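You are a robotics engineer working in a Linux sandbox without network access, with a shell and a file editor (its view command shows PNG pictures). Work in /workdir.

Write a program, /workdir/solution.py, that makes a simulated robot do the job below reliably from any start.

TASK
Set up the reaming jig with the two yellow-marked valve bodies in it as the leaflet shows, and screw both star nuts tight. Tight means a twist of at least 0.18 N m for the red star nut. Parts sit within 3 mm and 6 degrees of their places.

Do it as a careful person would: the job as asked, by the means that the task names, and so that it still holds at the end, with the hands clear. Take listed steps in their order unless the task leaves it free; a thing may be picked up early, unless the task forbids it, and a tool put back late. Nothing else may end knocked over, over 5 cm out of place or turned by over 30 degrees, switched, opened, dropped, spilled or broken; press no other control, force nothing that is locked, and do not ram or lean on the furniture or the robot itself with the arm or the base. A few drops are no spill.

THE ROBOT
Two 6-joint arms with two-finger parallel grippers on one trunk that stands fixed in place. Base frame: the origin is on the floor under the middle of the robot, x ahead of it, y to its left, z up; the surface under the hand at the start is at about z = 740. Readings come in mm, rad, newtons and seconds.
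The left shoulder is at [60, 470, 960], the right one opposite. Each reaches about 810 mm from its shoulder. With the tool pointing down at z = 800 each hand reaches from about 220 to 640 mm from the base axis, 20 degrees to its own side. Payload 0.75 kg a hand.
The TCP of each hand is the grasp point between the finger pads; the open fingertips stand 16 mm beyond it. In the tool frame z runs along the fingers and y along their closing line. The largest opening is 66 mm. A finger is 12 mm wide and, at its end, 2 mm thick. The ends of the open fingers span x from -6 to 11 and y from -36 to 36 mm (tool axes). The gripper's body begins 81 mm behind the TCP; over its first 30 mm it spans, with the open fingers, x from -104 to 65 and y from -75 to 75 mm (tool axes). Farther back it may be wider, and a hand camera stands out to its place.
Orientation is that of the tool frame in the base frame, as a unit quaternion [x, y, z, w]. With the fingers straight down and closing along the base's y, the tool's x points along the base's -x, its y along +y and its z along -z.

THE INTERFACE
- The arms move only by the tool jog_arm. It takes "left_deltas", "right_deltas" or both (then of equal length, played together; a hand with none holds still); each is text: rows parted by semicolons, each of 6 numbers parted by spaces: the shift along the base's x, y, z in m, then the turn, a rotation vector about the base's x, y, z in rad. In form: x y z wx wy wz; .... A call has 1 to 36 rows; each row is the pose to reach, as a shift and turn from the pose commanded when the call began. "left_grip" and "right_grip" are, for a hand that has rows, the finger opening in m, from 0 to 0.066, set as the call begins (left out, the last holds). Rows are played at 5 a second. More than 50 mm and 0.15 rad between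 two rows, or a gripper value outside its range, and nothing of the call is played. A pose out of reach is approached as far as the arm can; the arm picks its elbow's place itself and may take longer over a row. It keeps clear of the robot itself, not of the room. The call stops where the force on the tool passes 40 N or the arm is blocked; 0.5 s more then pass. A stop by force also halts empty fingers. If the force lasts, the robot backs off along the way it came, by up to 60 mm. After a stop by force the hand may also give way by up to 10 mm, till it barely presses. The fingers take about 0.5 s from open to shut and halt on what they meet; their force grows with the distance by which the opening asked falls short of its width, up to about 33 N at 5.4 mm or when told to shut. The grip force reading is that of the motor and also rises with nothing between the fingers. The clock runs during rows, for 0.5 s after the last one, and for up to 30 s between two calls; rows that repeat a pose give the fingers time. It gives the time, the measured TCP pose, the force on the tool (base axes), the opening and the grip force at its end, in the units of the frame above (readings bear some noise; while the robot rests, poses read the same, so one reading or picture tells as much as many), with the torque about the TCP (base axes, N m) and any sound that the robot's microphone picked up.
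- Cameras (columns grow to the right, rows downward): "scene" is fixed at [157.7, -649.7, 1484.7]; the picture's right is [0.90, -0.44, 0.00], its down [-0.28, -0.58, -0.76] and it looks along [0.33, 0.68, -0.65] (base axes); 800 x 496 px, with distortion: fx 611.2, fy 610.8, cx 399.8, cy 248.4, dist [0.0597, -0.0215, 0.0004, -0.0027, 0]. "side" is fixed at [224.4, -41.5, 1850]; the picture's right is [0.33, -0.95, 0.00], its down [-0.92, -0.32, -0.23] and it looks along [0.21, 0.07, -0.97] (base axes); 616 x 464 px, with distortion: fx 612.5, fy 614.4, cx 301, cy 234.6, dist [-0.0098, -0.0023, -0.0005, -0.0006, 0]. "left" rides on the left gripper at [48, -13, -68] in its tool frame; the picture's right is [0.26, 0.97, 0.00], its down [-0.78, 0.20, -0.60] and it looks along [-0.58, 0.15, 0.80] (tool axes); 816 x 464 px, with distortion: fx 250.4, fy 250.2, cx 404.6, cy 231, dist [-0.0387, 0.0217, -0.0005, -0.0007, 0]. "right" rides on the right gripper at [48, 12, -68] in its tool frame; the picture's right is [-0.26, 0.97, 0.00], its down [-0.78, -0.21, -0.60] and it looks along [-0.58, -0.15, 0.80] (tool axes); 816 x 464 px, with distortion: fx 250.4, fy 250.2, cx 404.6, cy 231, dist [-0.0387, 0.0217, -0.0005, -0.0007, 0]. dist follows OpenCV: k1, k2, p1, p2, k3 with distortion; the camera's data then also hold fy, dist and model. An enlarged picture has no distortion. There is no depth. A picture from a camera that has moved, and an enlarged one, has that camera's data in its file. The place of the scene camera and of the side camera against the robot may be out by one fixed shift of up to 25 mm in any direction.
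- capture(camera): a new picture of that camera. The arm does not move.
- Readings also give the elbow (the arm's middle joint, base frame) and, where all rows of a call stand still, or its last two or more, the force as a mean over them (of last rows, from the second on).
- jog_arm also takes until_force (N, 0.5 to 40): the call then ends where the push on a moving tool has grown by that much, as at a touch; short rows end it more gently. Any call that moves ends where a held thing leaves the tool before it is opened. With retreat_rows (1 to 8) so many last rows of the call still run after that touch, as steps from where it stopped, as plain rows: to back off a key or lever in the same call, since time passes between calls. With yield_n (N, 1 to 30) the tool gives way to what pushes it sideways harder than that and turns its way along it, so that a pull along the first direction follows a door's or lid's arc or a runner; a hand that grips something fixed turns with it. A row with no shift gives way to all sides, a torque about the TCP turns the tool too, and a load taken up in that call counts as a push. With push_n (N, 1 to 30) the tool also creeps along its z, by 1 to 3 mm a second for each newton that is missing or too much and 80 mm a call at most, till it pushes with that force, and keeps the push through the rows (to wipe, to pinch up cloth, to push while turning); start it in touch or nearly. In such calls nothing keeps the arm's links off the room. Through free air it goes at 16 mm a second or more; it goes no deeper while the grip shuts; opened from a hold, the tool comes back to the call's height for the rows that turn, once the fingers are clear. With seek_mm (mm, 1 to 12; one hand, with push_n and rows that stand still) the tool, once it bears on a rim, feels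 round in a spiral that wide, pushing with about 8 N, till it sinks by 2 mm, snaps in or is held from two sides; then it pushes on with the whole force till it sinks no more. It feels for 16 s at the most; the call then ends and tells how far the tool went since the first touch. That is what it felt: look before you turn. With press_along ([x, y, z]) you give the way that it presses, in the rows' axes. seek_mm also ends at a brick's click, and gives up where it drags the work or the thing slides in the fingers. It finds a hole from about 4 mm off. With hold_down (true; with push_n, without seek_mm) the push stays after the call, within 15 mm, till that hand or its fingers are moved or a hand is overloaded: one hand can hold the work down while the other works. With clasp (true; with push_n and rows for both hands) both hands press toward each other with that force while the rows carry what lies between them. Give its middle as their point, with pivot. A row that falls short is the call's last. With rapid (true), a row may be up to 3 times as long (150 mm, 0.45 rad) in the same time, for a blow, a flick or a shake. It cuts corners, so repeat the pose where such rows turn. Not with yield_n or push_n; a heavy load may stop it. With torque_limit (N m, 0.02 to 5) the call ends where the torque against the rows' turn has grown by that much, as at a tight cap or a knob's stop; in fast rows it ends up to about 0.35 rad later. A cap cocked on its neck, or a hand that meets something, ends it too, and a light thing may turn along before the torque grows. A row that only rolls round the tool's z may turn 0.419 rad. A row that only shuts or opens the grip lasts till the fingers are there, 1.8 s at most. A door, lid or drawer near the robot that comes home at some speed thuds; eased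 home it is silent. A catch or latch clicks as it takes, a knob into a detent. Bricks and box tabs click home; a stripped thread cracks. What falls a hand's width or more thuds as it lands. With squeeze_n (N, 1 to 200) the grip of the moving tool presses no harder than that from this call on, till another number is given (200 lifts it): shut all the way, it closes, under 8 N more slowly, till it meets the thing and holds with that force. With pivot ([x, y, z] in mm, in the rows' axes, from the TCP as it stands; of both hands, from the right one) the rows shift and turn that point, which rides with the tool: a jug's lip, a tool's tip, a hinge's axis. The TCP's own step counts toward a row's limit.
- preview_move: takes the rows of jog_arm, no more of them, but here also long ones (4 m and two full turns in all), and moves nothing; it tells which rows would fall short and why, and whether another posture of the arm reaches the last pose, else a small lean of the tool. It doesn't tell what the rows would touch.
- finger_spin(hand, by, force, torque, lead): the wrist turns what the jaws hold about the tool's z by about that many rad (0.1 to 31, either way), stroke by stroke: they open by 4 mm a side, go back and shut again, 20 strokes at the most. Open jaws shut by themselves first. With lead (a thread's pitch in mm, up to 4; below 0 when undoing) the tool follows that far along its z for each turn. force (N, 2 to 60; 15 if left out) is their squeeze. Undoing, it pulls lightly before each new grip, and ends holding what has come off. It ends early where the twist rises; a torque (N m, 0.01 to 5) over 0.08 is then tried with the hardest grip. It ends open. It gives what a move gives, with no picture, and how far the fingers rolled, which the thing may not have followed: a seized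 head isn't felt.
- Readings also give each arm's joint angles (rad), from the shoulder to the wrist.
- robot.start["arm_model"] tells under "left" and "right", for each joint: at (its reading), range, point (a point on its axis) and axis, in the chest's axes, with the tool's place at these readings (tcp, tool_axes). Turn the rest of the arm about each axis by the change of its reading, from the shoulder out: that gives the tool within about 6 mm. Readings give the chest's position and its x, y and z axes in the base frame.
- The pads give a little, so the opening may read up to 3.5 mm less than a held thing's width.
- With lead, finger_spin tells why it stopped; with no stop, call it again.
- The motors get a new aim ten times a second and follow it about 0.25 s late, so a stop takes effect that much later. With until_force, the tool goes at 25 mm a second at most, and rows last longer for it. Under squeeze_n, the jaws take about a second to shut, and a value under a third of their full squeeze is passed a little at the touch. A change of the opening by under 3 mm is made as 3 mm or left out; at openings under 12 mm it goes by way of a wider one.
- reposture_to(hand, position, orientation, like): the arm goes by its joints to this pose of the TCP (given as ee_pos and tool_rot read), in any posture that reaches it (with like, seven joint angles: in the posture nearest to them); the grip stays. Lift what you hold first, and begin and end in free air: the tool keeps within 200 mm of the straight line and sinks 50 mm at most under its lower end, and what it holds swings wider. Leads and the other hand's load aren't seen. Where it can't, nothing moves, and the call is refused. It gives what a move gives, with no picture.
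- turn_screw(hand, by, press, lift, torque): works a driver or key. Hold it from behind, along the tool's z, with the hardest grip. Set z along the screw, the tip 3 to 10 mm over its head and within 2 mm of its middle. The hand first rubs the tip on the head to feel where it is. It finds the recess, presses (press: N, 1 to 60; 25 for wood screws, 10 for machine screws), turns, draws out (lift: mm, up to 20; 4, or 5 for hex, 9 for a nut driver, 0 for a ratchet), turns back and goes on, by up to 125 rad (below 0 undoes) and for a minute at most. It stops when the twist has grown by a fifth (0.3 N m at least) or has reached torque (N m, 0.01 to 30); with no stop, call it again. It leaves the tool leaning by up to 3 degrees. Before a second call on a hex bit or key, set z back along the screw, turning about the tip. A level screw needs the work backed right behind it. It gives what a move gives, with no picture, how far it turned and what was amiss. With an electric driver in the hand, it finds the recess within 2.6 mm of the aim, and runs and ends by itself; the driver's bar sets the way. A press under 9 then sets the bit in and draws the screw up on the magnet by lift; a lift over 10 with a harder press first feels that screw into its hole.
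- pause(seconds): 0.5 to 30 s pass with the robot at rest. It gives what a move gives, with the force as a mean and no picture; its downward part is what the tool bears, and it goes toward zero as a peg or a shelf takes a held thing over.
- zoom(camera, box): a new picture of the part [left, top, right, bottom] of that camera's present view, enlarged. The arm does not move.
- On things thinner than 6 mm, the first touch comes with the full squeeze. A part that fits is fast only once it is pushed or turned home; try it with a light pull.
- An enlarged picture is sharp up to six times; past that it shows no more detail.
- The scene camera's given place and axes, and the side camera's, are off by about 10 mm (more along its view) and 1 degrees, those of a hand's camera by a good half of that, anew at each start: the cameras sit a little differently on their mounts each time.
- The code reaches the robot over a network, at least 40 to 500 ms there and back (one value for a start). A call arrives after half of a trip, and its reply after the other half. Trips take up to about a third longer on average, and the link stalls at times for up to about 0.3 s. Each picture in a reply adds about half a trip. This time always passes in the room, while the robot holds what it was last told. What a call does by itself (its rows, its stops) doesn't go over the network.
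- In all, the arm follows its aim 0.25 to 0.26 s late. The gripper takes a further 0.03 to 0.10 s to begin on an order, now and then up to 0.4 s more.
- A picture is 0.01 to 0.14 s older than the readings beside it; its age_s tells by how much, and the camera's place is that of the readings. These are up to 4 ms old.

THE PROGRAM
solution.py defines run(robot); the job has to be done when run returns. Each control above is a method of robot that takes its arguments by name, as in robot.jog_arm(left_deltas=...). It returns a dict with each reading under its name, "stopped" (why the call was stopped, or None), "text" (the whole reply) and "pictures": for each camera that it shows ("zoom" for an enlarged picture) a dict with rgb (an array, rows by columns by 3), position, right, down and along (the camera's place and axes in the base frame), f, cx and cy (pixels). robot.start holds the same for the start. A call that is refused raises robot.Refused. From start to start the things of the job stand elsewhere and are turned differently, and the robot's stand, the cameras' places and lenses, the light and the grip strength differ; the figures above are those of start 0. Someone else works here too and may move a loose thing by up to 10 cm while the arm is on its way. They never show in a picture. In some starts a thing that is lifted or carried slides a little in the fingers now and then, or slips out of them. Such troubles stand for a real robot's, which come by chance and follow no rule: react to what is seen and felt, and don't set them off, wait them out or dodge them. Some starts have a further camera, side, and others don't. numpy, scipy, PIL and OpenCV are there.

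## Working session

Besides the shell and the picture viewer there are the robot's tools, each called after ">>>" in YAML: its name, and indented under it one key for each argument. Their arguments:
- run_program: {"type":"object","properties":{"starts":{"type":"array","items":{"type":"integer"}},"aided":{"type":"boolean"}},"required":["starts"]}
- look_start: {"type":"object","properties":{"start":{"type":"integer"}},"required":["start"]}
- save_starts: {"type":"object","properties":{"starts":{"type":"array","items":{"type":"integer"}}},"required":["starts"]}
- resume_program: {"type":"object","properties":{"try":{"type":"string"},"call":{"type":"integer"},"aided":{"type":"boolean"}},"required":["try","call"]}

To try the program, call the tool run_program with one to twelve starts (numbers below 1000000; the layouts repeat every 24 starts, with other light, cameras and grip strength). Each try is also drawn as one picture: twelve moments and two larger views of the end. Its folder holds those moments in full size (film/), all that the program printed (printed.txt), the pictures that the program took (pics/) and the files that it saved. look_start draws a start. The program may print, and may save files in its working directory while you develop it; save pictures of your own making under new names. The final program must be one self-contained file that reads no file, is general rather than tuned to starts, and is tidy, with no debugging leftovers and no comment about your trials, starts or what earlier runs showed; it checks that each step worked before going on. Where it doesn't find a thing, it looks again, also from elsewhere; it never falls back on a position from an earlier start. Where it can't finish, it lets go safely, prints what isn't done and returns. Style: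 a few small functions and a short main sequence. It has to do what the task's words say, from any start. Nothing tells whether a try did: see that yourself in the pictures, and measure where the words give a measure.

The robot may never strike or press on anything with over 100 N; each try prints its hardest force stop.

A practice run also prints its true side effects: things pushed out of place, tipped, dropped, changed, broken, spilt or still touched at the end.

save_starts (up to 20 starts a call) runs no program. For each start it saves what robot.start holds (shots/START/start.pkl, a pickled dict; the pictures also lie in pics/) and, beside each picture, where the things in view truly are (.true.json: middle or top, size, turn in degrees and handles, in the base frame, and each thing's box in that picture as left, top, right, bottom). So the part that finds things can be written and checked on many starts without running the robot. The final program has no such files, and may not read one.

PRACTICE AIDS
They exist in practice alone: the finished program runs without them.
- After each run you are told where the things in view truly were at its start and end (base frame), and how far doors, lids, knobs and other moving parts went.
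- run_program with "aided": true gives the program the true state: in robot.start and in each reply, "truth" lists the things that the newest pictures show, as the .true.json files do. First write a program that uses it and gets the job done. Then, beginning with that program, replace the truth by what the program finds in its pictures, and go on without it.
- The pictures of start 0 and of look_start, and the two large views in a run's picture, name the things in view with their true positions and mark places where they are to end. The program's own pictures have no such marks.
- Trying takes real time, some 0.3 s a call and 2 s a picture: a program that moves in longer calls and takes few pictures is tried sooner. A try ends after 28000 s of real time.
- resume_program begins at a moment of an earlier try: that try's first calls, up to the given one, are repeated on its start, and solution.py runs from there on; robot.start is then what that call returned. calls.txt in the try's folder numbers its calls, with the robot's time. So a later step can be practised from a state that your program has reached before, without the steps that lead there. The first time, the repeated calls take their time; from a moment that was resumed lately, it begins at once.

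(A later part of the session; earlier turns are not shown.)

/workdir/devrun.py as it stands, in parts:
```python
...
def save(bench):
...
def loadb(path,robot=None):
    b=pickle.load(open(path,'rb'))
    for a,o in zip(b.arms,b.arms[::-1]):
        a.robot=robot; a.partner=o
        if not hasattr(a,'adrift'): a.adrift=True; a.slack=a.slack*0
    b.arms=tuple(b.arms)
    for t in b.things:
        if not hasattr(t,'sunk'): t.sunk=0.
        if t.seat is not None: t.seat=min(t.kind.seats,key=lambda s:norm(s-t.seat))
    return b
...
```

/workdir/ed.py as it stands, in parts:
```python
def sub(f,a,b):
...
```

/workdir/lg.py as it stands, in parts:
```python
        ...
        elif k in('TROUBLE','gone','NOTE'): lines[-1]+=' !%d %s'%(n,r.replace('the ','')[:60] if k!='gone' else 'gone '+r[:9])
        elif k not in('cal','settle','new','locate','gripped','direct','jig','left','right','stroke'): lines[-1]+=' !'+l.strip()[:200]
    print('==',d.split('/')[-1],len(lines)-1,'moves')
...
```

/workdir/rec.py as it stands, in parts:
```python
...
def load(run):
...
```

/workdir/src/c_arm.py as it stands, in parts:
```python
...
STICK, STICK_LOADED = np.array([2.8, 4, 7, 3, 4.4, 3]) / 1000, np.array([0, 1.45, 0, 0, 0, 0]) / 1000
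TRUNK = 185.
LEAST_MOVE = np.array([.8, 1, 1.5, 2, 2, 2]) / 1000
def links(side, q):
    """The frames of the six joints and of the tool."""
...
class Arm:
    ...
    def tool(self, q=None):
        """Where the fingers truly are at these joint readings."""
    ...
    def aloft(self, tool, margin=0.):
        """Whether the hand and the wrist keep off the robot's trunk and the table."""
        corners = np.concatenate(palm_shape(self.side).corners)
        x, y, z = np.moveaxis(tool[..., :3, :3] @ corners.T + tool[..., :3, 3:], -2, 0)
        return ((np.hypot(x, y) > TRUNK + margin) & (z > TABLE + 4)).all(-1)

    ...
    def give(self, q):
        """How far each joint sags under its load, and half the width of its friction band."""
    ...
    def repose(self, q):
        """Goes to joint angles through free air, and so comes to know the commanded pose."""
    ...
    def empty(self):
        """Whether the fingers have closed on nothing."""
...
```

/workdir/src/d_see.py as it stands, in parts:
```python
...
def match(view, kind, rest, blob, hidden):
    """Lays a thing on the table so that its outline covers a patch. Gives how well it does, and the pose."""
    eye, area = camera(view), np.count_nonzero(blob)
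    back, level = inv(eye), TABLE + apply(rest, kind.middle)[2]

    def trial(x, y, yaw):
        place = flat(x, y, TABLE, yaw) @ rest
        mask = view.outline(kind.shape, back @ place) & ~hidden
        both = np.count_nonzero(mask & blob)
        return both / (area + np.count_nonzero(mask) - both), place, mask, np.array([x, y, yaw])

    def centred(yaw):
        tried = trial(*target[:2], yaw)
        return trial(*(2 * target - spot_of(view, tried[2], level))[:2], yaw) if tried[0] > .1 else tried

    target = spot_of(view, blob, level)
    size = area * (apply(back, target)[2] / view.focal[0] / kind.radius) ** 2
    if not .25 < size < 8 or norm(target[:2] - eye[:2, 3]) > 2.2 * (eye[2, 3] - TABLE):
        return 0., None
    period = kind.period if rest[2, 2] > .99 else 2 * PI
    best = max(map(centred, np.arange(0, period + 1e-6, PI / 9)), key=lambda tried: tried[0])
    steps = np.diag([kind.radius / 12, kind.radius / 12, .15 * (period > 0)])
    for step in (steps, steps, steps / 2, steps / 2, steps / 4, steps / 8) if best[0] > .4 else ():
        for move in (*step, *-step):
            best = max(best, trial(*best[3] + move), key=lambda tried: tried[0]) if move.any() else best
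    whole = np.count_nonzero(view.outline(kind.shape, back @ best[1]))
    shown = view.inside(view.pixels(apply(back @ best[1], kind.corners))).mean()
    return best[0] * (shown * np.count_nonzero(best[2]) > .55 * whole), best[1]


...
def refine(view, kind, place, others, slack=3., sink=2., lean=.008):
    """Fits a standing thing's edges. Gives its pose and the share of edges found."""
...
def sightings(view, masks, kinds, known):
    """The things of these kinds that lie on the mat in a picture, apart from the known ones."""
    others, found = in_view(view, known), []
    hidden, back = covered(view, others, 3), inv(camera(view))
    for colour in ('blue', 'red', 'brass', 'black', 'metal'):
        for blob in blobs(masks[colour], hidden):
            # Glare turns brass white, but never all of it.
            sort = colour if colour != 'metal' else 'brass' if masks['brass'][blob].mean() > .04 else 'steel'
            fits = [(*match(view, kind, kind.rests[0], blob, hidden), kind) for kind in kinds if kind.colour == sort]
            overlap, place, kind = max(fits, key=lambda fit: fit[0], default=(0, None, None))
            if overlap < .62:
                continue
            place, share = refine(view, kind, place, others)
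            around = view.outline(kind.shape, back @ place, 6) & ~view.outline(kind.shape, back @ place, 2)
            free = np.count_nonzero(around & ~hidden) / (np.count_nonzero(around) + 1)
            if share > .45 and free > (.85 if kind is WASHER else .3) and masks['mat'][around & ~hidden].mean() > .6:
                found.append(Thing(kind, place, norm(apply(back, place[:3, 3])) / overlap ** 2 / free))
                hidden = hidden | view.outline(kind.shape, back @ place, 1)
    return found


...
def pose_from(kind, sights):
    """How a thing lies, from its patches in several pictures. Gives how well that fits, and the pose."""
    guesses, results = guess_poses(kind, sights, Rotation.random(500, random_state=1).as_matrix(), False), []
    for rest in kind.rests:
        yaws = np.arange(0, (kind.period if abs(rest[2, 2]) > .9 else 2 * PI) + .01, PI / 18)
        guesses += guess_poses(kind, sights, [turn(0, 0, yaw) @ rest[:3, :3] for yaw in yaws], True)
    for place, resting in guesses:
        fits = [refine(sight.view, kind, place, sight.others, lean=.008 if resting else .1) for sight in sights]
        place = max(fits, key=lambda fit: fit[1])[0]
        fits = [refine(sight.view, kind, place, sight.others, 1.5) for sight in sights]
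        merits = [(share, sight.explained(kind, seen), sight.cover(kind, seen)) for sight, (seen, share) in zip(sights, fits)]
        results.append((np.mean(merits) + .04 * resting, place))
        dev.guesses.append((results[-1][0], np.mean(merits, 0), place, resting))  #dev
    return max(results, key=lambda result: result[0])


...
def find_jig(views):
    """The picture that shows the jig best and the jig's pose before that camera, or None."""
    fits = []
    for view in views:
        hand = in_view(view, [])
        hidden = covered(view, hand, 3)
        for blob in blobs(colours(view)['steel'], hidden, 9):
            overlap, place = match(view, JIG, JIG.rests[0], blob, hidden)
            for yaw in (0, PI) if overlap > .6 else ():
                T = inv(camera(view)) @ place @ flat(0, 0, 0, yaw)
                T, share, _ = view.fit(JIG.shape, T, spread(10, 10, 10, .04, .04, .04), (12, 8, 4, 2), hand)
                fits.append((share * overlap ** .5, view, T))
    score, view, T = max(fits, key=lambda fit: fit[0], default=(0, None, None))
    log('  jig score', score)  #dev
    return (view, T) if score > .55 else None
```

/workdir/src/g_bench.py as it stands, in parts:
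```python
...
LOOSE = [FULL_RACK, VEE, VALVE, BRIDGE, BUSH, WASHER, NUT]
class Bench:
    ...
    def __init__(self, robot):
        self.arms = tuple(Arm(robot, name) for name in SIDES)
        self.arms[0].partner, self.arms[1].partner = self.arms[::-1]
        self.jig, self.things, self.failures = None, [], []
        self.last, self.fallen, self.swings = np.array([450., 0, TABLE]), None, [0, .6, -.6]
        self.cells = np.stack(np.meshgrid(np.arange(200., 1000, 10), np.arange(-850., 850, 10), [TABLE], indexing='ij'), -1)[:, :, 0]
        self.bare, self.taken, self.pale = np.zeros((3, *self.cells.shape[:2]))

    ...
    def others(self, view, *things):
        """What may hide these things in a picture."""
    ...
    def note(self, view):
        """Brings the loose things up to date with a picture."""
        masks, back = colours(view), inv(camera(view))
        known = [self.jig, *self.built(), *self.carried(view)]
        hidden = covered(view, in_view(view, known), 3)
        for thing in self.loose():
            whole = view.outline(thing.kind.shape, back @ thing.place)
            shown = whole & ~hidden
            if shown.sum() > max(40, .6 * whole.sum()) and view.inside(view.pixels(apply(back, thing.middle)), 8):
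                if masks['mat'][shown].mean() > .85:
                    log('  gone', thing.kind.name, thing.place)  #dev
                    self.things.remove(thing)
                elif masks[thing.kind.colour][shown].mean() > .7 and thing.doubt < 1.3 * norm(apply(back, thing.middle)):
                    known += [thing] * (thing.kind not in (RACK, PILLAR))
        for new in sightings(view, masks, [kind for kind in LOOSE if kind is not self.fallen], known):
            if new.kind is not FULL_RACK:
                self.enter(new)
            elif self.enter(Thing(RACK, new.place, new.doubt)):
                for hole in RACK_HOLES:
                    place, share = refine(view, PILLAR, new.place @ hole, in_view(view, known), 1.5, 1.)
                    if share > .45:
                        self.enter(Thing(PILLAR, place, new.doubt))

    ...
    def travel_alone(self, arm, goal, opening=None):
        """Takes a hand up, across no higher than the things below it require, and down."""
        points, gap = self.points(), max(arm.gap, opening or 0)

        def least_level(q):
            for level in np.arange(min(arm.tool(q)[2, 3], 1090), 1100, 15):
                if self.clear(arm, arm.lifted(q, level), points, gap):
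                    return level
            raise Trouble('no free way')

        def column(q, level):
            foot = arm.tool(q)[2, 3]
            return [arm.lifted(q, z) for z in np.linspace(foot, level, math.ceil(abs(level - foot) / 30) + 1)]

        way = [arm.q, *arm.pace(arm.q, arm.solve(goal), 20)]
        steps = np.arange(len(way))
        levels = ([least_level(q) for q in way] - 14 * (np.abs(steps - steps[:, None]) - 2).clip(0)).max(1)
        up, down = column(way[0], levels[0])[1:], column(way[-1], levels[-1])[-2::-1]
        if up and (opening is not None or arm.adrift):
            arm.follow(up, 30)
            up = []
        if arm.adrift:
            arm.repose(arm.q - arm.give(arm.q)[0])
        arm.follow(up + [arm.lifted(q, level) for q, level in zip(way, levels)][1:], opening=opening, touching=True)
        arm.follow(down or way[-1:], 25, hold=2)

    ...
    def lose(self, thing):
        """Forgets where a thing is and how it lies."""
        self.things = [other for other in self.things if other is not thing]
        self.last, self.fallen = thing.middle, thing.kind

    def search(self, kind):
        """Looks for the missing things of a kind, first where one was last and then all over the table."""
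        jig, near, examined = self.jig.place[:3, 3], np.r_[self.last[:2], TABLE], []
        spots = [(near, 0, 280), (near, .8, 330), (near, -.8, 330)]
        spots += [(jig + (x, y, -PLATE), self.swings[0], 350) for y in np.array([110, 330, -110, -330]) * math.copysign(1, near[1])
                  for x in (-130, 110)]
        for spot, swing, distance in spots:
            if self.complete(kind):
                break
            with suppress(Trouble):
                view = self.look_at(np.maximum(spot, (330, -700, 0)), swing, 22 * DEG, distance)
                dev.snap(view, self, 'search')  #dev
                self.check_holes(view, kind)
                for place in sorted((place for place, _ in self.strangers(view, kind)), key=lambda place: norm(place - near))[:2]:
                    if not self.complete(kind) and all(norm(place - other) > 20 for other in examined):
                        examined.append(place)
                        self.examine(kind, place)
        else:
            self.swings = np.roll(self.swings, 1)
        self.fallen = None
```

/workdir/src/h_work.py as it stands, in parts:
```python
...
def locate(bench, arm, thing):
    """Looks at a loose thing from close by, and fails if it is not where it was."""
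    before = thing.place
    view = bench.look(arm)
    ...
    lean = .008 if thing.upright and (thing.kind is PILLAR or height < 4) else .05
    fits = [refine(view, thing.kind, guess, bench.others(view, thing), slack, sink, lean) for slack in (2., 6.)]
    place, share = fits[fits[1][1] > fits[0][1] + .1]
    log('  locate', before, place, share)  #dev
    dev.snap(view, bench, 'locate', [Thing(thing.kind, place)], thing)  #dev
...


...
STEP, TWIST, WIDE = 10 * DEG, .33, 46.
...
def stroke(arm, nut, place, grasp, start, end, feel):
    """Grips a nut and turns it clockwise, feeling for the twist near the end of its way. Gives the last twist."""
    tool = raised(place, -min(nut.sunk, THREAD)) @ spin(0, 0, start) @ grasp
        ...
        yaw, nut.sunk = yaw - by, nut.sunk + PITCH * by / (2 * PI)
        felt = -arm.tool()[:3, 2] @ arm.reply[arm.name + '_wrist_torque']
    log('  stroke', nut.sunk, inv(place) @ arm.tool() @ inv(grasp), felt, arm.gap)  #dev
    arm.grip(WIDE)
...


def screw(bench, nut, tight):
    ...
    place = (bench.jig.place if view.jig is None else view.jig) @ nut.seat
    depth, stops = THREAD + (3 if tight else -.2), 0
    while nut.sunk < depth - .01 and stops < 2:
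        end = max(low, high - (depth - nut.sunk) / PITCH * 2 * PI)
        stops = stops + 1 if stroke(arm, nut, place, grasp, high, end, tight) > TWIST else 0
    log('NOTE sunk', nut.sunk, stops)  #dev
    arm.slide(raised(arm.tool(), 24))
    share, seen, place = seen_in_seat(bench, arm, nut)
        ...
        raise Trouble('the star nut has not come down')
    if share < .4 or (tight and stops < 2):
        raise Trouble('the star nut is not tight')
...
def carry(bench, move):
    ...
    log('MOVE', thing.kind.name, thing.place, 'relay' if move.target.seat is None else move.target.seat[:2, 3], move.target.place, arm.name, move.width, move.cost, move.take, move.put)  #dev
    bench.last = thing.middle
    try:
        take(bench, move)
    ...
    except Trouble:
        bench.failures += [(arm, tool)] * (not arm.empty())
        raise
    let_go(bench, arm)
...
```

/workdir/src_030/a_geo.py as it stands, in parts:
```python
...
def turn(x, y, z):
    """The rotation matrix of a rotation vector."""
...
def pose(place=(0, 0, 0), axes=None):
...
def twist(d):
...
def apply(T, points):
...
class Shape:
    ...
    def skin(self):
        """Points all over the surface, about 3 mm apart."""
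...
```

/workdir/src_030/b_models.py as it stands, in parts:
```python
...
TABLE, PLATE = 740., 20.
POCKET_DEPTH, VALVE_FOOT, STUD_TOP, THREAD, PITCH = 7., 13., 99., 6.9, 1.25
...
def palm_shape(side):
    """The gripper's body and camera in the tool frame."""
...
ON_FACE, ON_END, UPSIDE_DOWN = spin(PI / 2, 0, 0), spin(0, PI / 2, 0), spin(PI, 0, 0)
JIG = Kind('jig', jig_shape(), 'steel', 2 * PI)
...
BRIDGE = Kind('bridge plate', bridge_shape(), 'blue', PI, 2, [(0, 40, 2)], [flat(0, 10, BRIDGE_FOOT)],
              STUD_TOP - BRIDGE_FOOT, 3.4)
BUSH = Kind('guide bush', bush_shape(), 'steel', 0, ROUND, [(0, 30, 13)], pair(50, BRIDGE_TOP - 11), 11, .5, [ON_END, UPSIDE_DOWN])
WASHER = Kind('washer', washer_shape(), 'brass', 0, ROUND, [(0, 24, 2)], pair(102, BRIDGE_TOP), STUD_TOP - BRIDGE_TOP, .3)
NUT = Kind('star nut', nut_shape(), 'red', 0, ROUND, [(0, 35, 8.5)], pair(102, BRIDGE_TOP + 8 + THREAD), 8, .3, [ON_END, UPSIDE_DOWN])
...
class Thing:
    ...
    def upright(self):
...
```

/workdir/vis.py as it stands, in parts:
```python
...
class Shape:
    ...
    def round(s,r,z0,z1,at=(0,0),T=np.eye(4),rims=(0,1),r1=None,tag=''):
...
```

>>> run_program:
  starts: [2]

```text
start 2: the program ran to its end; ended at 126 s after 452 calls; force stops 0; side effects: none; picture: runs/032_start2/film.png
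truly, at the start (base frame, mm): black vee block middle [407.0, 309.0, 753.0], turned -144.0 degrees; black vee block middle [408.0, 178.0, 753.0], turned 175.0 degrees; black vee block middle [621.0, 234.0, 753.0], turned -79.0 degrees; black vee block middle [626.0, 166.0, 753.0], turned 52.0 degrees; black vee block middle [325.0, 189.0, 753.0], turned 52.0 degrees; black vee block middle [358.0, 385.0, 753.0], turned 12.0 degrees; blue bridge plate middle [395.0, -37.0, 746.0], turned -75.0 degrees; yellow-marked valve body middle [633.0, 37.0, 765.0], turned 159.0 degrees; guide pillar middle [535.0, 361.0, 789.0], turned -98.0 degrees; knurled guide bush middle [568.0, -153.0, 751.0], turned 133.0 degrees; thick brass washer middle [549.0, -412.0, 744.0], turned -97.0 degrees; yellow-marked valve body middle [477.0, -297.0, 765.0], turned 11.0 degrees; guide pillar middle [528.0, 312.0, 789.0], turned -98.0 degrees; knurled guide bush middle [376.0, -226.0, 751.0], turned 166.0 degrees; thick brass washer middle [607.0, -57.0, 744.0], turned -131.0 degrees; red star nut middle [300.0, 23.0, 750.0], turned 115.0 degrees
truly, at the end (base frame, mm): black vee block middle [407.0, 309.0, 753.0], turned -144.0 degrees; black vee block middle [408.0, 178.0, 753.0], turned 175.0 degrees; black vee block middle [621.0, 234.0, 753.0], turned -79.0 degrees; black vee block middle [626.0, 166.0, 753.0], turned 52.0 degrees; black vee block middle [325.0, 189.0, 753.0], turned 52.0 degrees; black vee block middle [358.0, 385.0, 753.0], turned 12.0 degrees; blue bridge plate middle [395.0, -37.0, 746.0], turned -75.0 degrees; yellow-marked valve body middle [633.0, 37.0, 765.0], turned 159.0 degrees; guide pillar middle [535.0, 361.0, 789.0], turned -98.0 degrees;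 knurled guide bush middle [568.0, -153.0, 751.0], turned 133.0 degrees; thick brass washer middle [549.0, -412.0, 744.0], turned -97.0 degrees; yellow-marked valve body middle [477.0, -297.0, 765.0], turned 11.0 degrees; guide pillar middle [528.0, 312.0, 789.0], turned -98.0 degrees; knurled guide bush middle [376.0, -226.0, 751.0], turned 166.0 degrees; thick brass washer middle [607.0, -57.0, 744.0], turned -131.0 degrees; red star nut middle [300.0, 23.0, 750.0], turned 115.0 degrees
```

```bash
cd /workdir; cat > t32.py <<'E'
from rp import *
import re,collections
D=pickle.load(open('runs/032_start2/prev.pkl','rb'))
print(collections.Counter(re.sub(r'[\d.]+','#',t)[:230] for q,T,t in D).most_common(6))
corn=np.concatenate(palm_shape(1).corners)
rows=[]
for q,T,t in D:
    bad=bool(re.search(r"row 3[^;]*body",t)) or ('body' in t)
    w=links(1,q)[4][:3,3]; P=apply(T,corn)
    m=re.findall(r'short by ([\d.]+)',t)
    rows.append((bad,*w,np.hypot(*(w[:2]-(60,470))),np.hypot(P[:,0],P[:,1]).min(),np.hypot(P[:,0]-60,P[:,1]-470).min(),P[:,0].min(),q[2],float(m[-1]) if m else 0))
R=np.array(rows); np.save('prev.npy',R); print(R[:,0].sum())
print('bad wx wy wz rw rtrunk rpalm xmin q2 short')
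for r in R[(R[:,0]>0)&(R[:,5]>185)][:45]: print(r.round(2))
E
python t32.py
```

```text
[('every row is in reach', 307), ("left hand would fall short: row # (row #: the arm would meet the robot's body; short by # mm and # rad; no clear posture reaches the last pose from here)", 34), ('left hand would fall short: row # (row #: joint # at its end (# is at the shoulder); short by # mm and # rad; another posture of the arm reaches the last pose)', 32), ("left hand would fall short: row # (row #: the arm would meet the robot's body; short by # mm and # rad; no clear posture reaches the last pose from here; it does with the tool turned by [-#, #, -#] rad about the base axes)", 26), ("left hand would fall short: row # (row #: the arm would meet the robot's body; short by # mm and # rad; no clear posture reaches the last pose from here; it does with the tool turned by [-#, #, #] rad about the base axes)", 20), ("left hand would fall short: row # (row #: the arm would meet the robot's body; short by # mm and # rad; no clear posture reaches the last pose from here; it does with the tool turned by [#, #, #] rad about the base axes)", 12)]
102.0
bad wx wy wz rw rtrunk rpalm xmin q2 short
[  1.   214.3  656.57 928.67 242.12 569.19 130.56 127.09   2.51  52.  ]
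[   1.    182.02  515.69 1014.62  130.3   467.79   69.2   119.2     2.87   15.  ]
[  1.   130.76 387.62 958.26 108.59 329.91  46.93  67.99   2.98  25.  ]
[  1.   137.35 658.26 946.43 203.53 540.42  83.72  81.34   2.65  31.  ]
[  1.   247.07 538.69 962.12 199.29 516.7  113.9  167.55   2.67   8.  ]
[  1.   219.94 358.77 983.56 194.82 346.    95.74 140.85   2.68  25.  ]
[  1.   221.83 119.68 918.5  385.89 198.71 241.53 146.26   1.95  33.  ]
[   1.    214.4   438.07 1037.19  157.67  417.4    83.78  132.72    2.75   19.  ]
[  1.   246.92 490.9  993.32 188.08 408.96  91.99 151.92   2.7   12.  ]
[   1.    179.32  418.42 1055.16  129.99  406.     57.07  116.67    2.8    14.  ]
[   1.    175.21  343.78 1003.67  170.9   331.77   95.2   118.57    2.75   14.  ]
[  1.   165.55 462.53 913.53 105.81 360.33  61.81 114.02   2.96  61.  ]
[  1.   178.46 351.48 974.36 167.57 337.04  91.64 118.79   2.78  17.  ]
[  1.   208.31 558.23 985.04 172.57 498.88 106.21 125.72   2.76  40.  ]
[  1.   104.04 276.86 963.37 198.1  210.89 138.64  43.84   2.67  45.  ]
[  1.   169.25 191.97 951.49 298.72 195.7  231.53 121.45   2.31  43.  ]
[  1.   237.3  217.16 956.88 308.81 241.43 191.36 159.29   2.27  10.  ]
[  1.   209.8  428.08 940.16 155.55 398.27 105.01 140.08   2.82  30.  ]
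[  1.   282.58 481.65 940.   222.88 506.02 115.45 160.62   2.58  26.  ]
[   1.    148.72  439.14 1018.63   93.93  368.54   41.82   90.98    2.97   25.  ]
[  1.   143.82 407.54 956.92 104.54 378.11  43.89  88.84   2.99  51.  ]
[   1.    110.95  371.75 1065.33  110.67  325.25   41.84   47.71    2.83    9.  ]
[  1.   200.85 719.76 910.12 286.74 606.54 158.56 143.94   2.34  11.  ]
[   1.    211.61  453.05 1029.1   152.55  431.73   57.32  117.06    2.78   10.  ]
[   1.    196.54  172.76 1022.64  327.1   185.87  268.66  126.29    2.18   24.  ]
[  1.   238.57 632.8  982.19 241.64 560.39 106.38 110.78   2.52  32.  ]
[   1.    221.94  522.3  1005.56  170.18  490.02   95.24  123.22    2.75    4.  ]
[  1.   239.01 518.69 986.54 185.52 442.89 106.44 153.55   2.71  19.  ]
[  1.   240.9  328.15 955.48 229.88 325.06 149.11 154.26   2.56  11.  ]
[  1.   233.75 226.44 957.23 299.18 187.27 236.58 140.93   2.31  40.  ]
[  1.   175.34 524.89 995.69 127.73 439.11  61.62 120.91   2.9   34.  ]
[  1.   189.61 647.54 997.32 219.82 597.34 144.03 127.71   2.59   9.  ]
[   1.    218.37  557.92 1039.06  181.14  496.97   85.49  142.47    2.67    3.  ]
[  1.   126.39 344.17 987.64 142.27 310.69  90.36  72.37   2.86  27.  ]
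[   1.    158.03  427.57 1025.45  106.82  400.89   43.44  100.61    2.92   25.  ]
[  1.   207.65 396.5  933.82 164.93 344.67  94.92 148.92   2.78  33.  ]
[  1.   120.25 254.93 960.92 223.34 219.82 121.99  57.45   2.58  31.  ]
[   1.    217.78  297.22 1002.55  233.98  291.86  168.18  133.5     2.53   25.  ]
[  1.   159.12 593.17 999.84 158.1  520.43  82.25  75.97   2.79  34.  ]
[  1.   225.34 250.87 924.04 274.51 211.28 214.15 144.03   2.39  39.  ]
[  1.   170.55 574.94 981.91 152.43 529.92  82.74  85.23   2.83  24.  ]
[  1.   226.15 416.24 989.37 174.63 407.45 103.19 163.     2.75   5.  ]
[  1.   224.87 253.95 988.17 271.77 207.25 218.26 136.64   2.4   26.  ]
[  1.   184.69 615.56 914.83 191.66 572.94 137.98 125.94   2.68  29.  ]
[   1.    199.12  567.35 1075.86  169.8   458.9    71.87  122.81    2.65    7.  ]
```

```bash
cd /workdir; cat > t33.py <<'E'
from rp import *
D=pickle.load(open('runs/032_start2/prev.pkl','rb'))
corn=np.concatenate(palm_shape(1).corners); sk=palm_shape(1).skin()[::12]
good=[apply(T,sk) for q,T,t in D if t.startswith('every')]
bad=[(apply(T,corn),q,t) for q,T,t in D if 'body' in t and 'row 3 (' in t]
G=np.concatenate(good)
print('least x of good hands by y (cols) and z (rows)')
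ys=np.arange(0,800,50); print('    ',' '.join('%4d'%y for y in ys))
for z in range(1100,740,-40):
    print('%4d'%z,' '.join('%4d'%G[(G[:,2]>=z)&(G[:,2]<z+40)&(G[:,1]>=y)&(G[:,1]<y+50),0].min(initial=999) for y in ys))
good=[(apply(T,corn),q) for q,T,t in D if t.startswith('every')]
bad=[b for b in bad if np.hypot(b[0][:,0],b[0][:,1]).min()>185]; good=[b for b in good if np.hypot(b[0][:,0],b[0][:,1]).min()>185]
print(len(bad),len(good))
for X in (140,150,160,170,180):
  for Z in (900,940,980,1200):
    f=lambda P:((P[:,0]<X)&(P[:,2]<Z)).any()
    print(X,Z,'bad kept',sum(not f(b[0]) for b in bad),'good lost',sum(f(g[0]) for g in good),end=' | ')
  print()
E
python t33.py
```

```text
least x of good hands by y (cols) and z (rows)
        0   50  100  150  200  250  300  350  400  450  500  550  600  650  700  750
1100  222  219  224  186  105  102  105  151  132  151  119  122  127  181  194  999
1060  190  187  145  127   66   48   49   91   81   78   78   68   75   65   93  163
1020  194  187  133   74   37   45   38   49   72   74   74   71   83   55   78  127
 980  178  159  150   73   54   57   42   46   99   99   99   91   84   57   64  111
 940  167  153  142  105   82   75   69   81  113  118   59   62   65   74   87  155
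 900  170  160  135   90   86   95  101  111  117  123   62   63   57   61   76  165
 860  174  166  146   75   72   96   98  115  159  147  157  159  124  124   96  196
 820  174  163  180  180  172  172  165  187  171  175  158  170  137  141  154  194
 780  193  234  288  189  172  225  226  227  206  227  202  197  135  139  197  192
94 292
140 900 bad kept 43 good lost 11 | 140 940 bad kept 36 good lost 28 | 140 980 bad kept 33 good lost 39 | 140 1200 bad kept 32 good lost 57 | 
150 900 bad kept 25 good lost 21 | 150 940 bad kept 18 good lost 47 | 150 980 bad kept 16 good lost 63 | 150 1200 bad kept 16 good lost 79 | 
160 900 bad kept 15 good lost 34 | 160 940 bad kept 8 good lost 66 | 160 980 bad kept 5 good lost 93 | 160 1200 bad kept 5 good lost 107 | 
170 900 bad kept 7 good lost 46 | 170 940 bad kept 1 good lost 90 | 170 980 bad kept 0 good lost 117 | 170 1200 bad kept 0 good lost 132 | 
180 900 bad kept 7 good lost 67 | 180 940 bad kept 0 good lost 120 | 180 980 bad kept 0 good lost 150 | 180 1200 bad kept 0 good lost 164 | 
```

```bash
cd /workdir; cp dev_solution.py solution.py; python - <<'E'
from ed import sub
sub('c_arm.py','''keep off the robot's trunk and the table."""''','''keep off the robot's trunk, its shoulders and the table."""''')
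sub('c_arm.py','return ((np.hypot(x, y) > TRUNK + margin) & (z > TABLE + 4)).all(-1)','return ((np.hypot(x, y) > TRUNK + margin) & ((x > CHEST + margin / 2) | (z > 960)) & (z > TABLE + 4)).all(-1)')
sub('c_arm.py','TRUNK = 185.','TRUNK, CHEST = 185., 160.')
sub('g_bench.py','''        if arm.adrift:
            arm.repose(arm.q - arm.give(arm.q)[0])
''','''        if arm.adrift:
            with suppress(Trouble):
                arm.repose(arm.q - arm.give(arm.q)[0])
''')
sub('h_work.py','''        bench.failures += [(arm, tool)] * (not arm.empty())
''','''        if norm(thing.middle - origin) < 10 and not (arm.held and arm.empty()):
            bench.failures.append((arm, tool))
''')
sub('h_work.py','''    bench.last = thing.middle
''','''    bench.last = origin = thing.middle
''')
# nuts
sub('h_work.py','''        felt = -arm.tool()[:3, 2] @ arm.reply[arm.name + '_wrist_torque']
''','''        felt = max(felt, arm.reply[arm.name + '_wrist_torque'][2])
''')
sub('h_work.py','Gives the last twist."""','Gives the greatest twist."""')
sub('h_work.py','''    depth, stops = THREAD + (3 if tight else -.2), 0
    while nut.sunk < depth - .01 and stops < 2:
        end = max(low, high - (depth - nut.sunk) / PITCH * 2 * PI)
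        stops = stops + 1 if stroke(arm, nut, place, grasp, high, end, tight) > TWIST else 0
    log('NOTE sunk', nut.sunk, stops)  #dev
''','''    depth, twists = THREAD + (3 if tight else -.2), [0., 0.]
    while nut.sunk < depth - .01 and min(twists[-2:]) < TWIST:
        twists.append(stroke(arm, nut, place, grasp, high, max(low, high - (depth - nut.sunk) / PITCH * 2 * PI), tight))
    log('NOTE sunk', nut.sunk, *twists[-3:])  #dev
    nut.sunk = min(nut.sunk, THREAD + .5)
''')
sub('h_work.py','''    if share < .4 or (tight and stops < 2):''','''    # Weak fingers ride over the lobes of a tight nut a little short of the full twist.
    if share < .4 or (tight and sorted(twists[-4:])[-2] < TWIST - .06):''')
# finder
sub('d_see.py','''Gives how well it does, and the pose."""
    eye, area''','''Gives how well it does, the pose and the share in view."""
    eye, area''')
sub('d_see.py','''        return 0., None
    period''','''        return 0., None, 0.
    period''')
sub('d_see.py','''    for step in (steps, steps, steps / 2, steps / 2, steps / 4, steps / 8) if best[0] > .4 else ():
        for move in (*step, *-step):
            best = max(best, trial(*best[3] + move), key=lambda tried: tried[0]) if move.any() else best
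''','''    for step in (2 * steps, steps, steps / 2, steps / 4, steps / 8) if best[0] > .3 else ():
        for move in (*step, *-step):
            while (tried := trial(*best[3] + turn(0, 0, best[3][2]) @ move))[0] > best[0]:
                best = tried
''')
sub('d_see.py','''    return best[0] * (shown * np.count_nonzero(best[2]) > .55 * whole), best[1]''','''    return best[0], best[1], shown * np.count_nonzero(best[2]) / max(whole, 1)''')
sub('d_see.py','''            overlap, place, kind = max(fits, key=lambda fit: fit[0], default=(0, None, None))
''','''            overlap, place, _, kind = max((fit for fit in fits if fit[2] > .55), key=lambda fit: fit[0], default=(0,) * 4)
''')
sub('d_see.py','''            overlap, place = match(view, JIG, JIG.rests[0], blob, hidden)
            for yaw in (0, PI) if overlap > .6 else ():''','''            overlap, place, shown = match(view, JIG, JIG.rests[0], blob, hidden)
            for yaw in (0, PI) if overlap > .6 and shown > .55 else ():''')
sub('d_see.py','''    for place, resting in guesses:
''','''    matches = [match(sight.view, kind, kind.rests[0], sight.blob, sight.hidden) for sight in sights]
    for place, resting in guesses + [(place, True) for overlap, place, _ in matches if overlap > .5]:
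''')
sub('g_bench.py','''        self.last, self.fallen, self.swings = np.array([450., 0, TABLE]), None, [0, .6, -.6]''','''        self.last, self.fallen, self.upset, self.swings = np.array([450., 0, TABLE]), None, set(), [0, .6, -.6]''')
sub('g_bench.py','[kind for kind in LOOSE if kind is not self.fallen]','[kind for kind in LOOSE if kind not in self.upset]')
sub('g_bench.py','''        self.last, self.fallen = thing.middle, thing.kind
''','''        self.last, self.fallen = thing.middle, thing.kind
        self.upset |= {thing.kind} - {BRIDGE, WASHER}
''')
sub('g_bench.py','''"""Forgets where a thing is and how it lies."""''','''"""Forgets where a thing is. From now on, those of its kind are not taken to stand upright."""''')
sub('g_bench.py','''            self.swings = np.roll(self.swings, 1)
''','''            self.swings = np.roll(self.swings, 1)
            self.upset -= {kind} if self.fallen is None else set()
''')
sub('h_work.py','''    fits = [refine(view, thing.kind, guess, bench.others(view, thing), slack, sink, lean) for slack in (2., 6.)]
    place, share = fits[fits[1][1] > fits[0][1] + .1]
''','''    guesses = [(guess, 2.), (guess, 6.)]
    if thing.kind in (BUSH, NUT):
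        guesses.append((guess @ pose(thing.kind.middle) @ UPSIDE_DOWN @ pose(-thing.kind.middle), 3.))
    fits = [refine(view, thing.kind, guess, bench.others(view, thing), slack, sink, lean) for guess, slack in guesses]
    log('  fits', *[share for _, share in fits])  #dev
    place, share = max(fits, key=lambda fit: fit[1] + .1 * (fit is fits[0]))
''')
E
sed -i "s/'stroke')/'stroke','fits')/" lg.py; cat t16.py t28.py t8.py
```

```text
# replay surveys -> sv/N.pkl and compare with truth
from devrun import *
from rec import Replay
import glob,time
L=pickle.load(open('layouts.pkl','rb')); os.makedirs('sv',exist_ok=True)
runs=[os.path.basename(d) for p in ('023*','024*','022*','015_start7') for d in sorted(glob.glob('runs/'+p))]
part=int(sys.argv[1]) if len(sys.argv)>1 else None
NAME={'vee':VEE,'bridge':BRIDGE,'valve':VALVE,'pillar':PILLAR,'bush':BUSH,'washer':WASHER,'nut':NUT}
for k,run in enumerate(runs):
    if part is not None and k%2!=part: continue
    i=int(run.split('start')[1])%24; dev.quiet=True
    b=Bench(Replay(run)); t=time.time(); b.survey()
    for a in b.arms: a.robot=None
    pickle.dump(b,open('sv/%d.pkl'%i,'wb'))
    M=L[i]['jig']@inv(b.jig.place); errs=[]; miss=[]
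    for tr in L[i]['things']:
        kind=next(v for n,v in NAME.items() if n in tr['name'])
        e=min([norm(apply(M,t.middle)[:2]-tr['centre'][:2]) for t in b.loose(kind)],default=999)
        (errs if e<25 else miss).append(e if e<25 else tr['name'].split()[-2]+str(np.array(tr['centre'][:2]).astype(int)))
    print(i,run,'%.0fs'%(time.time()-t),[len(b.loose(k)) for k in STEPS+[RACK]],'maxerr %.0f'%max(errs),miss,flush=True)
# finder on recorded examines: t28.py run:bcall:cap,cap,cap:kind ...
from rp import *
from mm import tile
ims=[];names=[]; dev.quiet=True
for a in sys.argv[1:]:
    run,bn,caps,kn=a.split(':'); b=at(run,int(bn)); r=dev.robot; kind=globals()[kn]; sights=[]
    for n in map(int,caps.split(',')):
        name,k,rep=r.log[n]; arm=[x for x in b.arms if x.name==k['camera']][0]; arm.held=None
        arm.read(r.log[n-1][2]); r.n=n-1; view=arm.look(); b.align(view)
        b.things=[t for t in b.things if t.kind is not kind or t.seat is not None or norm(view.pixels(apply(inv(camera(view)),t.middle))-(406,174))>70]
        ss=[s for p,s in b.strangers(view,kind)]
        sights+=sorted(ss,key=lambda s:norm(centre_of(s.blob)-(406,200)))[:1]
    dev.guesses.clear(); t0=time.time() if 0 else 0
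    sc,P=pose_from(kind,sights)
    for g in sorted(dev.guesses,key=lambda g:-g[0])[:5]: print('%.2f'%g[0],g[1],apply(g[2],kind.middle),g[2][:3,2],g[3])
    print()
    for s in sights: ims.append(draw(s.view,kind.shape,inv(s.eye)@P,40,s.others,240)); names.append('%.2f'%sc)
tile('view/a.png',ims,6,1.,names)
# offline planning of whole job: t8.py layouts...
from devrun import *
import time,h_work
def plan(i):
    b=loadb('sv/%d.pkl'%i); out=[]; t0=time.time(); dev.quiet=True; n=[0]
    b.failures=[]; b.fallen=None; b.swings=[0]
    def do(bench,m):
        thing=m.source.thing; n[0]+=1
        tl=lambda T:int(np.degrees(tilt(T,DOWN))+.5)
        c=m.source.least.min()
        ask=norm(inv(thing.place)@m.take-m.grasp)>.01
        if m.cost>8.5 or ask or m.target.place[2,2]<.9 or (thing.kind is PILLAR and m.cost>2) or thing.place[2,2]<.9 or (m.target.seat is None and m.target.place[0,3]>430 and thing.kind is not PILLAR): out.append('%s(%d,%d)%s%s c%.1f t%d/%d%s'%(thing.kind.name.split()[-1][:4],*thing.place[:2,3],'>(%d,%d)'%tuple(m.target.place[:2,3]) if m.target.seat is None else '',m.arm.name[0],m.cost,tl(m.take),tl(m.put),'*'*int(ask)))
        thing.place=m.target.place; thing.seat=m.target.seat
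    h_work.carry=do; b.survey=lambda:None; b.search=lambda *a:None; dev.save=lambda b:None
    def screw(b,nut,tight):
        if tight:
            arm,g,lo,hi=plan_strokes(b,nut)
            if hi-lo<100*DEG: out.append('%s%d/%d'%(arm.name[0],np.degrees(tilt(g,DOWN)),np.degrees(hi-lo)))
    h_work.screw=screw; h_work.insist=lambda n,f,*a:f(*a)
    try: job(b)
    except Trouble as e: out.append('FAIL %s'%e)
    print(i,'%.0fs'%(time.time()-t0),'n%d'%n[0],'; '.join(out),flush=True)
if __name__=='__main__':
    from multiprocessing import Pool
    with Pool(2,maxtasksperchild=1) as p: p.map(plan,[int(a) for a in sys.argv[1:]] or range(24),1)
```

```bash
cd /workdir; export OMP_NUM_THREADS=1; sed -i 's/b=Bench(Replay(run)); t=time.time()/b=Bench(Replay(run)); b.search=lambda k:None; t=time.time()/; s/    for a in b.arms: a.robot=None/    del b.search\n    for a in b.arms: a.robot=None/' t16.py; sed -i 's/    b.arms=tuple(b.arms)/    b.arms=tuple(b.arms); b.__dict__.setdefault("upset",set())/' devrun.py; python t16.py 0 > o1.txt 2>&1 & python t16.py 1 > o2.txt 2>&1; wait; cat o1.txt o2.txt | sort -n | cut -c1-150
```

```text
                                                                                              ~~~^^^^^^
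    print(i,run,'%.0fs'%(time.time()-t),[len(b.loose(k)) for k in STEPS+[RACK]],'maxerr %.0f'%max(errs),miss,flush=True)
  File "/workdir/t16.py", line 21, in <module>
0 023_start48 21s [6, 2, 2, 1, 2, 2, 2, 1] maxerr 3 []
Traceback (most recent call last):
ValueError: max() iterable argument is empty
1 023_start49 20s [6, 2, 2, 1, 2, 2, 2, 1] maxerr 4 []
2 023_start50 12s [6, 2, 2, 1, 2, 2, 2, 1] maxerr 4 []
4 023_start52 17s [6, 2, 2, 1, 2, 2, 2, 1] maxerr 3 []
5 022_start5 15s [6, 2, 2, 1, 2, 2, 2, 1] maxerr 4 []
6 023_start54 9s [6, 2, 2, 1, 2, 2, 2, 1] maxerr 6 []
7 015_start7 12s [6, 2, 2, 1, 2, 2, 2, 1] maxerr 3 []
9 023_start57 12s [6, 2, 2, 1, 2, 2, 2, 1] maxerr 4 []
10 023_start58 12s [6, 2, 2, 1, 2, 2, 2, 1] maxerr 3 []
11 023_start59 14s [6, 2, 2, 1, 2, 2, 2, 1] maxerr 4 []
12 022_start12 13s [6, 2, 2, 1, 2, 2, 2, 1] maxerr 4 []
13 023_start61 15s [6, 2, 2, 1, 2, 2, 2, 1] maxerr 2 []
14 023_start62 16s [6, 2, 2, 1, 2, 2, 2, 1] maxerr 4 []
16 023_start64 13s [6, 2, 2, 1, 2, 2, 2, 1] maxerr 4 []
18 024_start66 36s [6, 2, 2, 1, 2, 2, 2, 1] maxerr 19 []
20 024_start68 12s [6, 2, 2, 1, 2, 2, 2, 1] maxerr 3 []
22 024_start70 19s [6, 2, 2, 1, 3, 2, 2, 1] maxerr 3 []
```

```bash
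cd /workdir; export OMP_NUM_THREADS=1; python t28.py 031_start5:414:432,435:BRIDGE 031_start5:414:465,468:BRIDGE 031_start5:414:445,448:BRIDGE 2>&1 | cut -c1-120; timeout 560 python t8.py 2>&1 | cut -c1-260
```

```text
0.96 [0.9  0.89 0.96] [376.81 -22.23 745.51] [-0. -0.  1.] True
0.95 [0.88 0.89 0.97] [376.37 -20.67 744.83] [-0. -0.  1.] True
0.65 [0.6  0.53 0.7 ] [ 372.75 -107.66  743.57] [0. 0. 1.] True
0.45 [0.42 0.25 0.68] [ 371.87 -112.69  743.53] [-0.08  0.41 -0.91] False
0.44 [0.3  0.33 0.69] [ 371.64 -112.66  745.68] [ 0.18 -0.36  0.92] False

Traceback (most recent call last):
  File "/workdir/t28.py", line 14, in <module>
    sc,P=pose_from(kind,sights)
         ~~~~~~~~~^^^^^^^^^^^^^
  File "/workdir/src/d_see.py", line 211, in pose_from
    guesses, results = guess_poses(kind, sights, Rotation.random(500, random_state=1).as_matrix(), False), []
                       ~~~~~~~~~~~^^^^^^^^^^^^^^^^^^^^^^^^^^^^^^^^^^^^^^^^^^^^^^^^^^^^^^^^^^^^^^^^^^^^^^^
  File "/workdir/src/d_see.py", line 204, in guess_poses
    scores, pixels = zip(*(sight.seek(kind, place) for sight in sights))
    ^^^^^^^^^^^^^^
ValueError: not enough values to unpack (expected 2, got 0)
1 12s n20 
0 14s n19 pill(516,304)>(360,-20)l c2.7 t9/8; body(614,-49)r c3.8 t33/30*
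2 17s n24 wash(619,-47)>(330,-30)r c10.2 t41/41*; pill(547,372)>(340,-100)l c4.1 t23/23
3 19s n20 bloc(565,142)l c3.3 t15/8*; pill(563,279)>(290,-110)l c3.5 t21/23
4 18s n21 pill(631,248)>(330,200)l c6.4 t15/16; pill(330,200)r c3.5 t45/45
5 25s n22 bloc(437,74)r c7.0 t39/37*; bloc(598,-70)r c6.3 t33/30*; bloc(602,97)>(320,0)l c7.5 t26/23*; pill(545,249)>(320,50)l c2.7 t1/0
6 14s n22 pill(609,272)>(320,20)l c3.0 t7/8
7 9s n22 bloc(573,59)>(310,-30)l c6.2 t26/23*; pill(459,99)r c2.6 t40/41
8 16s n23 bloc(647,78)>(380,230)l c9.2 t32/30*; pill(512,332)l c4.9 t55/55; body(652,29)>(401,240)l c9.7 t39/37*; body(739,-209)>(457,-137)r c13.2 t51/50*; bush(606,-286)>(450,-30)r c3.7 t16/16; wash(486,-205)>(450,-30)r c4.0 t16/16; nut(523,-117)>(450,-30)r c
9 12s n19 pill(528,326)>(360,160)l c5.3 t1/0; pill(360,160)r c2.8 t41/41
11 11s n18 bloc(552,90)l c4.1 t15/8*; pill(412,281)>(320,60)l c2.7 t1/0
10 20s n19 bloc(574,109)l c3.8 t21/16*; pill(531,300)>(300,140)l c4.1 t1/0; bush(600,-99)r c2.7 t15/8*
12 17s n22 pill(458,200)>(320,80)l c3.2 t0/0
13 13s n24 bloc(387,374)>(410,-70)l c9.2 t30/30; bloc(555,242)l c3.8 t33/30*; bloc(608,114)l c5.7 t26/23*; pill(640,302)>(320,100)l c3.4 t15/16; body(622,-11)>(327,107)r c10.4 t41/41
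14 14s n21 bloc(687,442)l c7.9 t13/0*; pill(602,387)l c3.4 t44/45; l29/80
15 14s n21 bloc(596,28)>(410,-10)r c19.6 t45/45; pill(466,251)>(380,90)l c3.8 t0/0
16 10s n21 
17 8s n19 
19 19s n19 pill(500,337)>(280,200)l c4.7 t1/0; pill(280,200)r c2.2 t37/37; bush(580,-77)r c2.9 t20/16*
18 26s n22 pill(675,438)l c2.0 t30/30
20 14s n22 bloc(467,74)l c4.4 t21/16*; bloc(678,164)l c6.9 t33/30*
21 14s n20 bloc(419,40)r c3.9 t32/30*; pill(588,299)>(400,180)l c6.3 t8/8; pill(400,180)r c3.8 t45/45; body(631,-72)>(447,-277)r c5.6 t37/37
23 9s n19 pill(608,250)>(360,-160)l c5.7 t41/41; body(647,-70)r c5.7 t43/41*
22 17s n22 pill(568,301)>(330,130)l c4.2 t1/0
```

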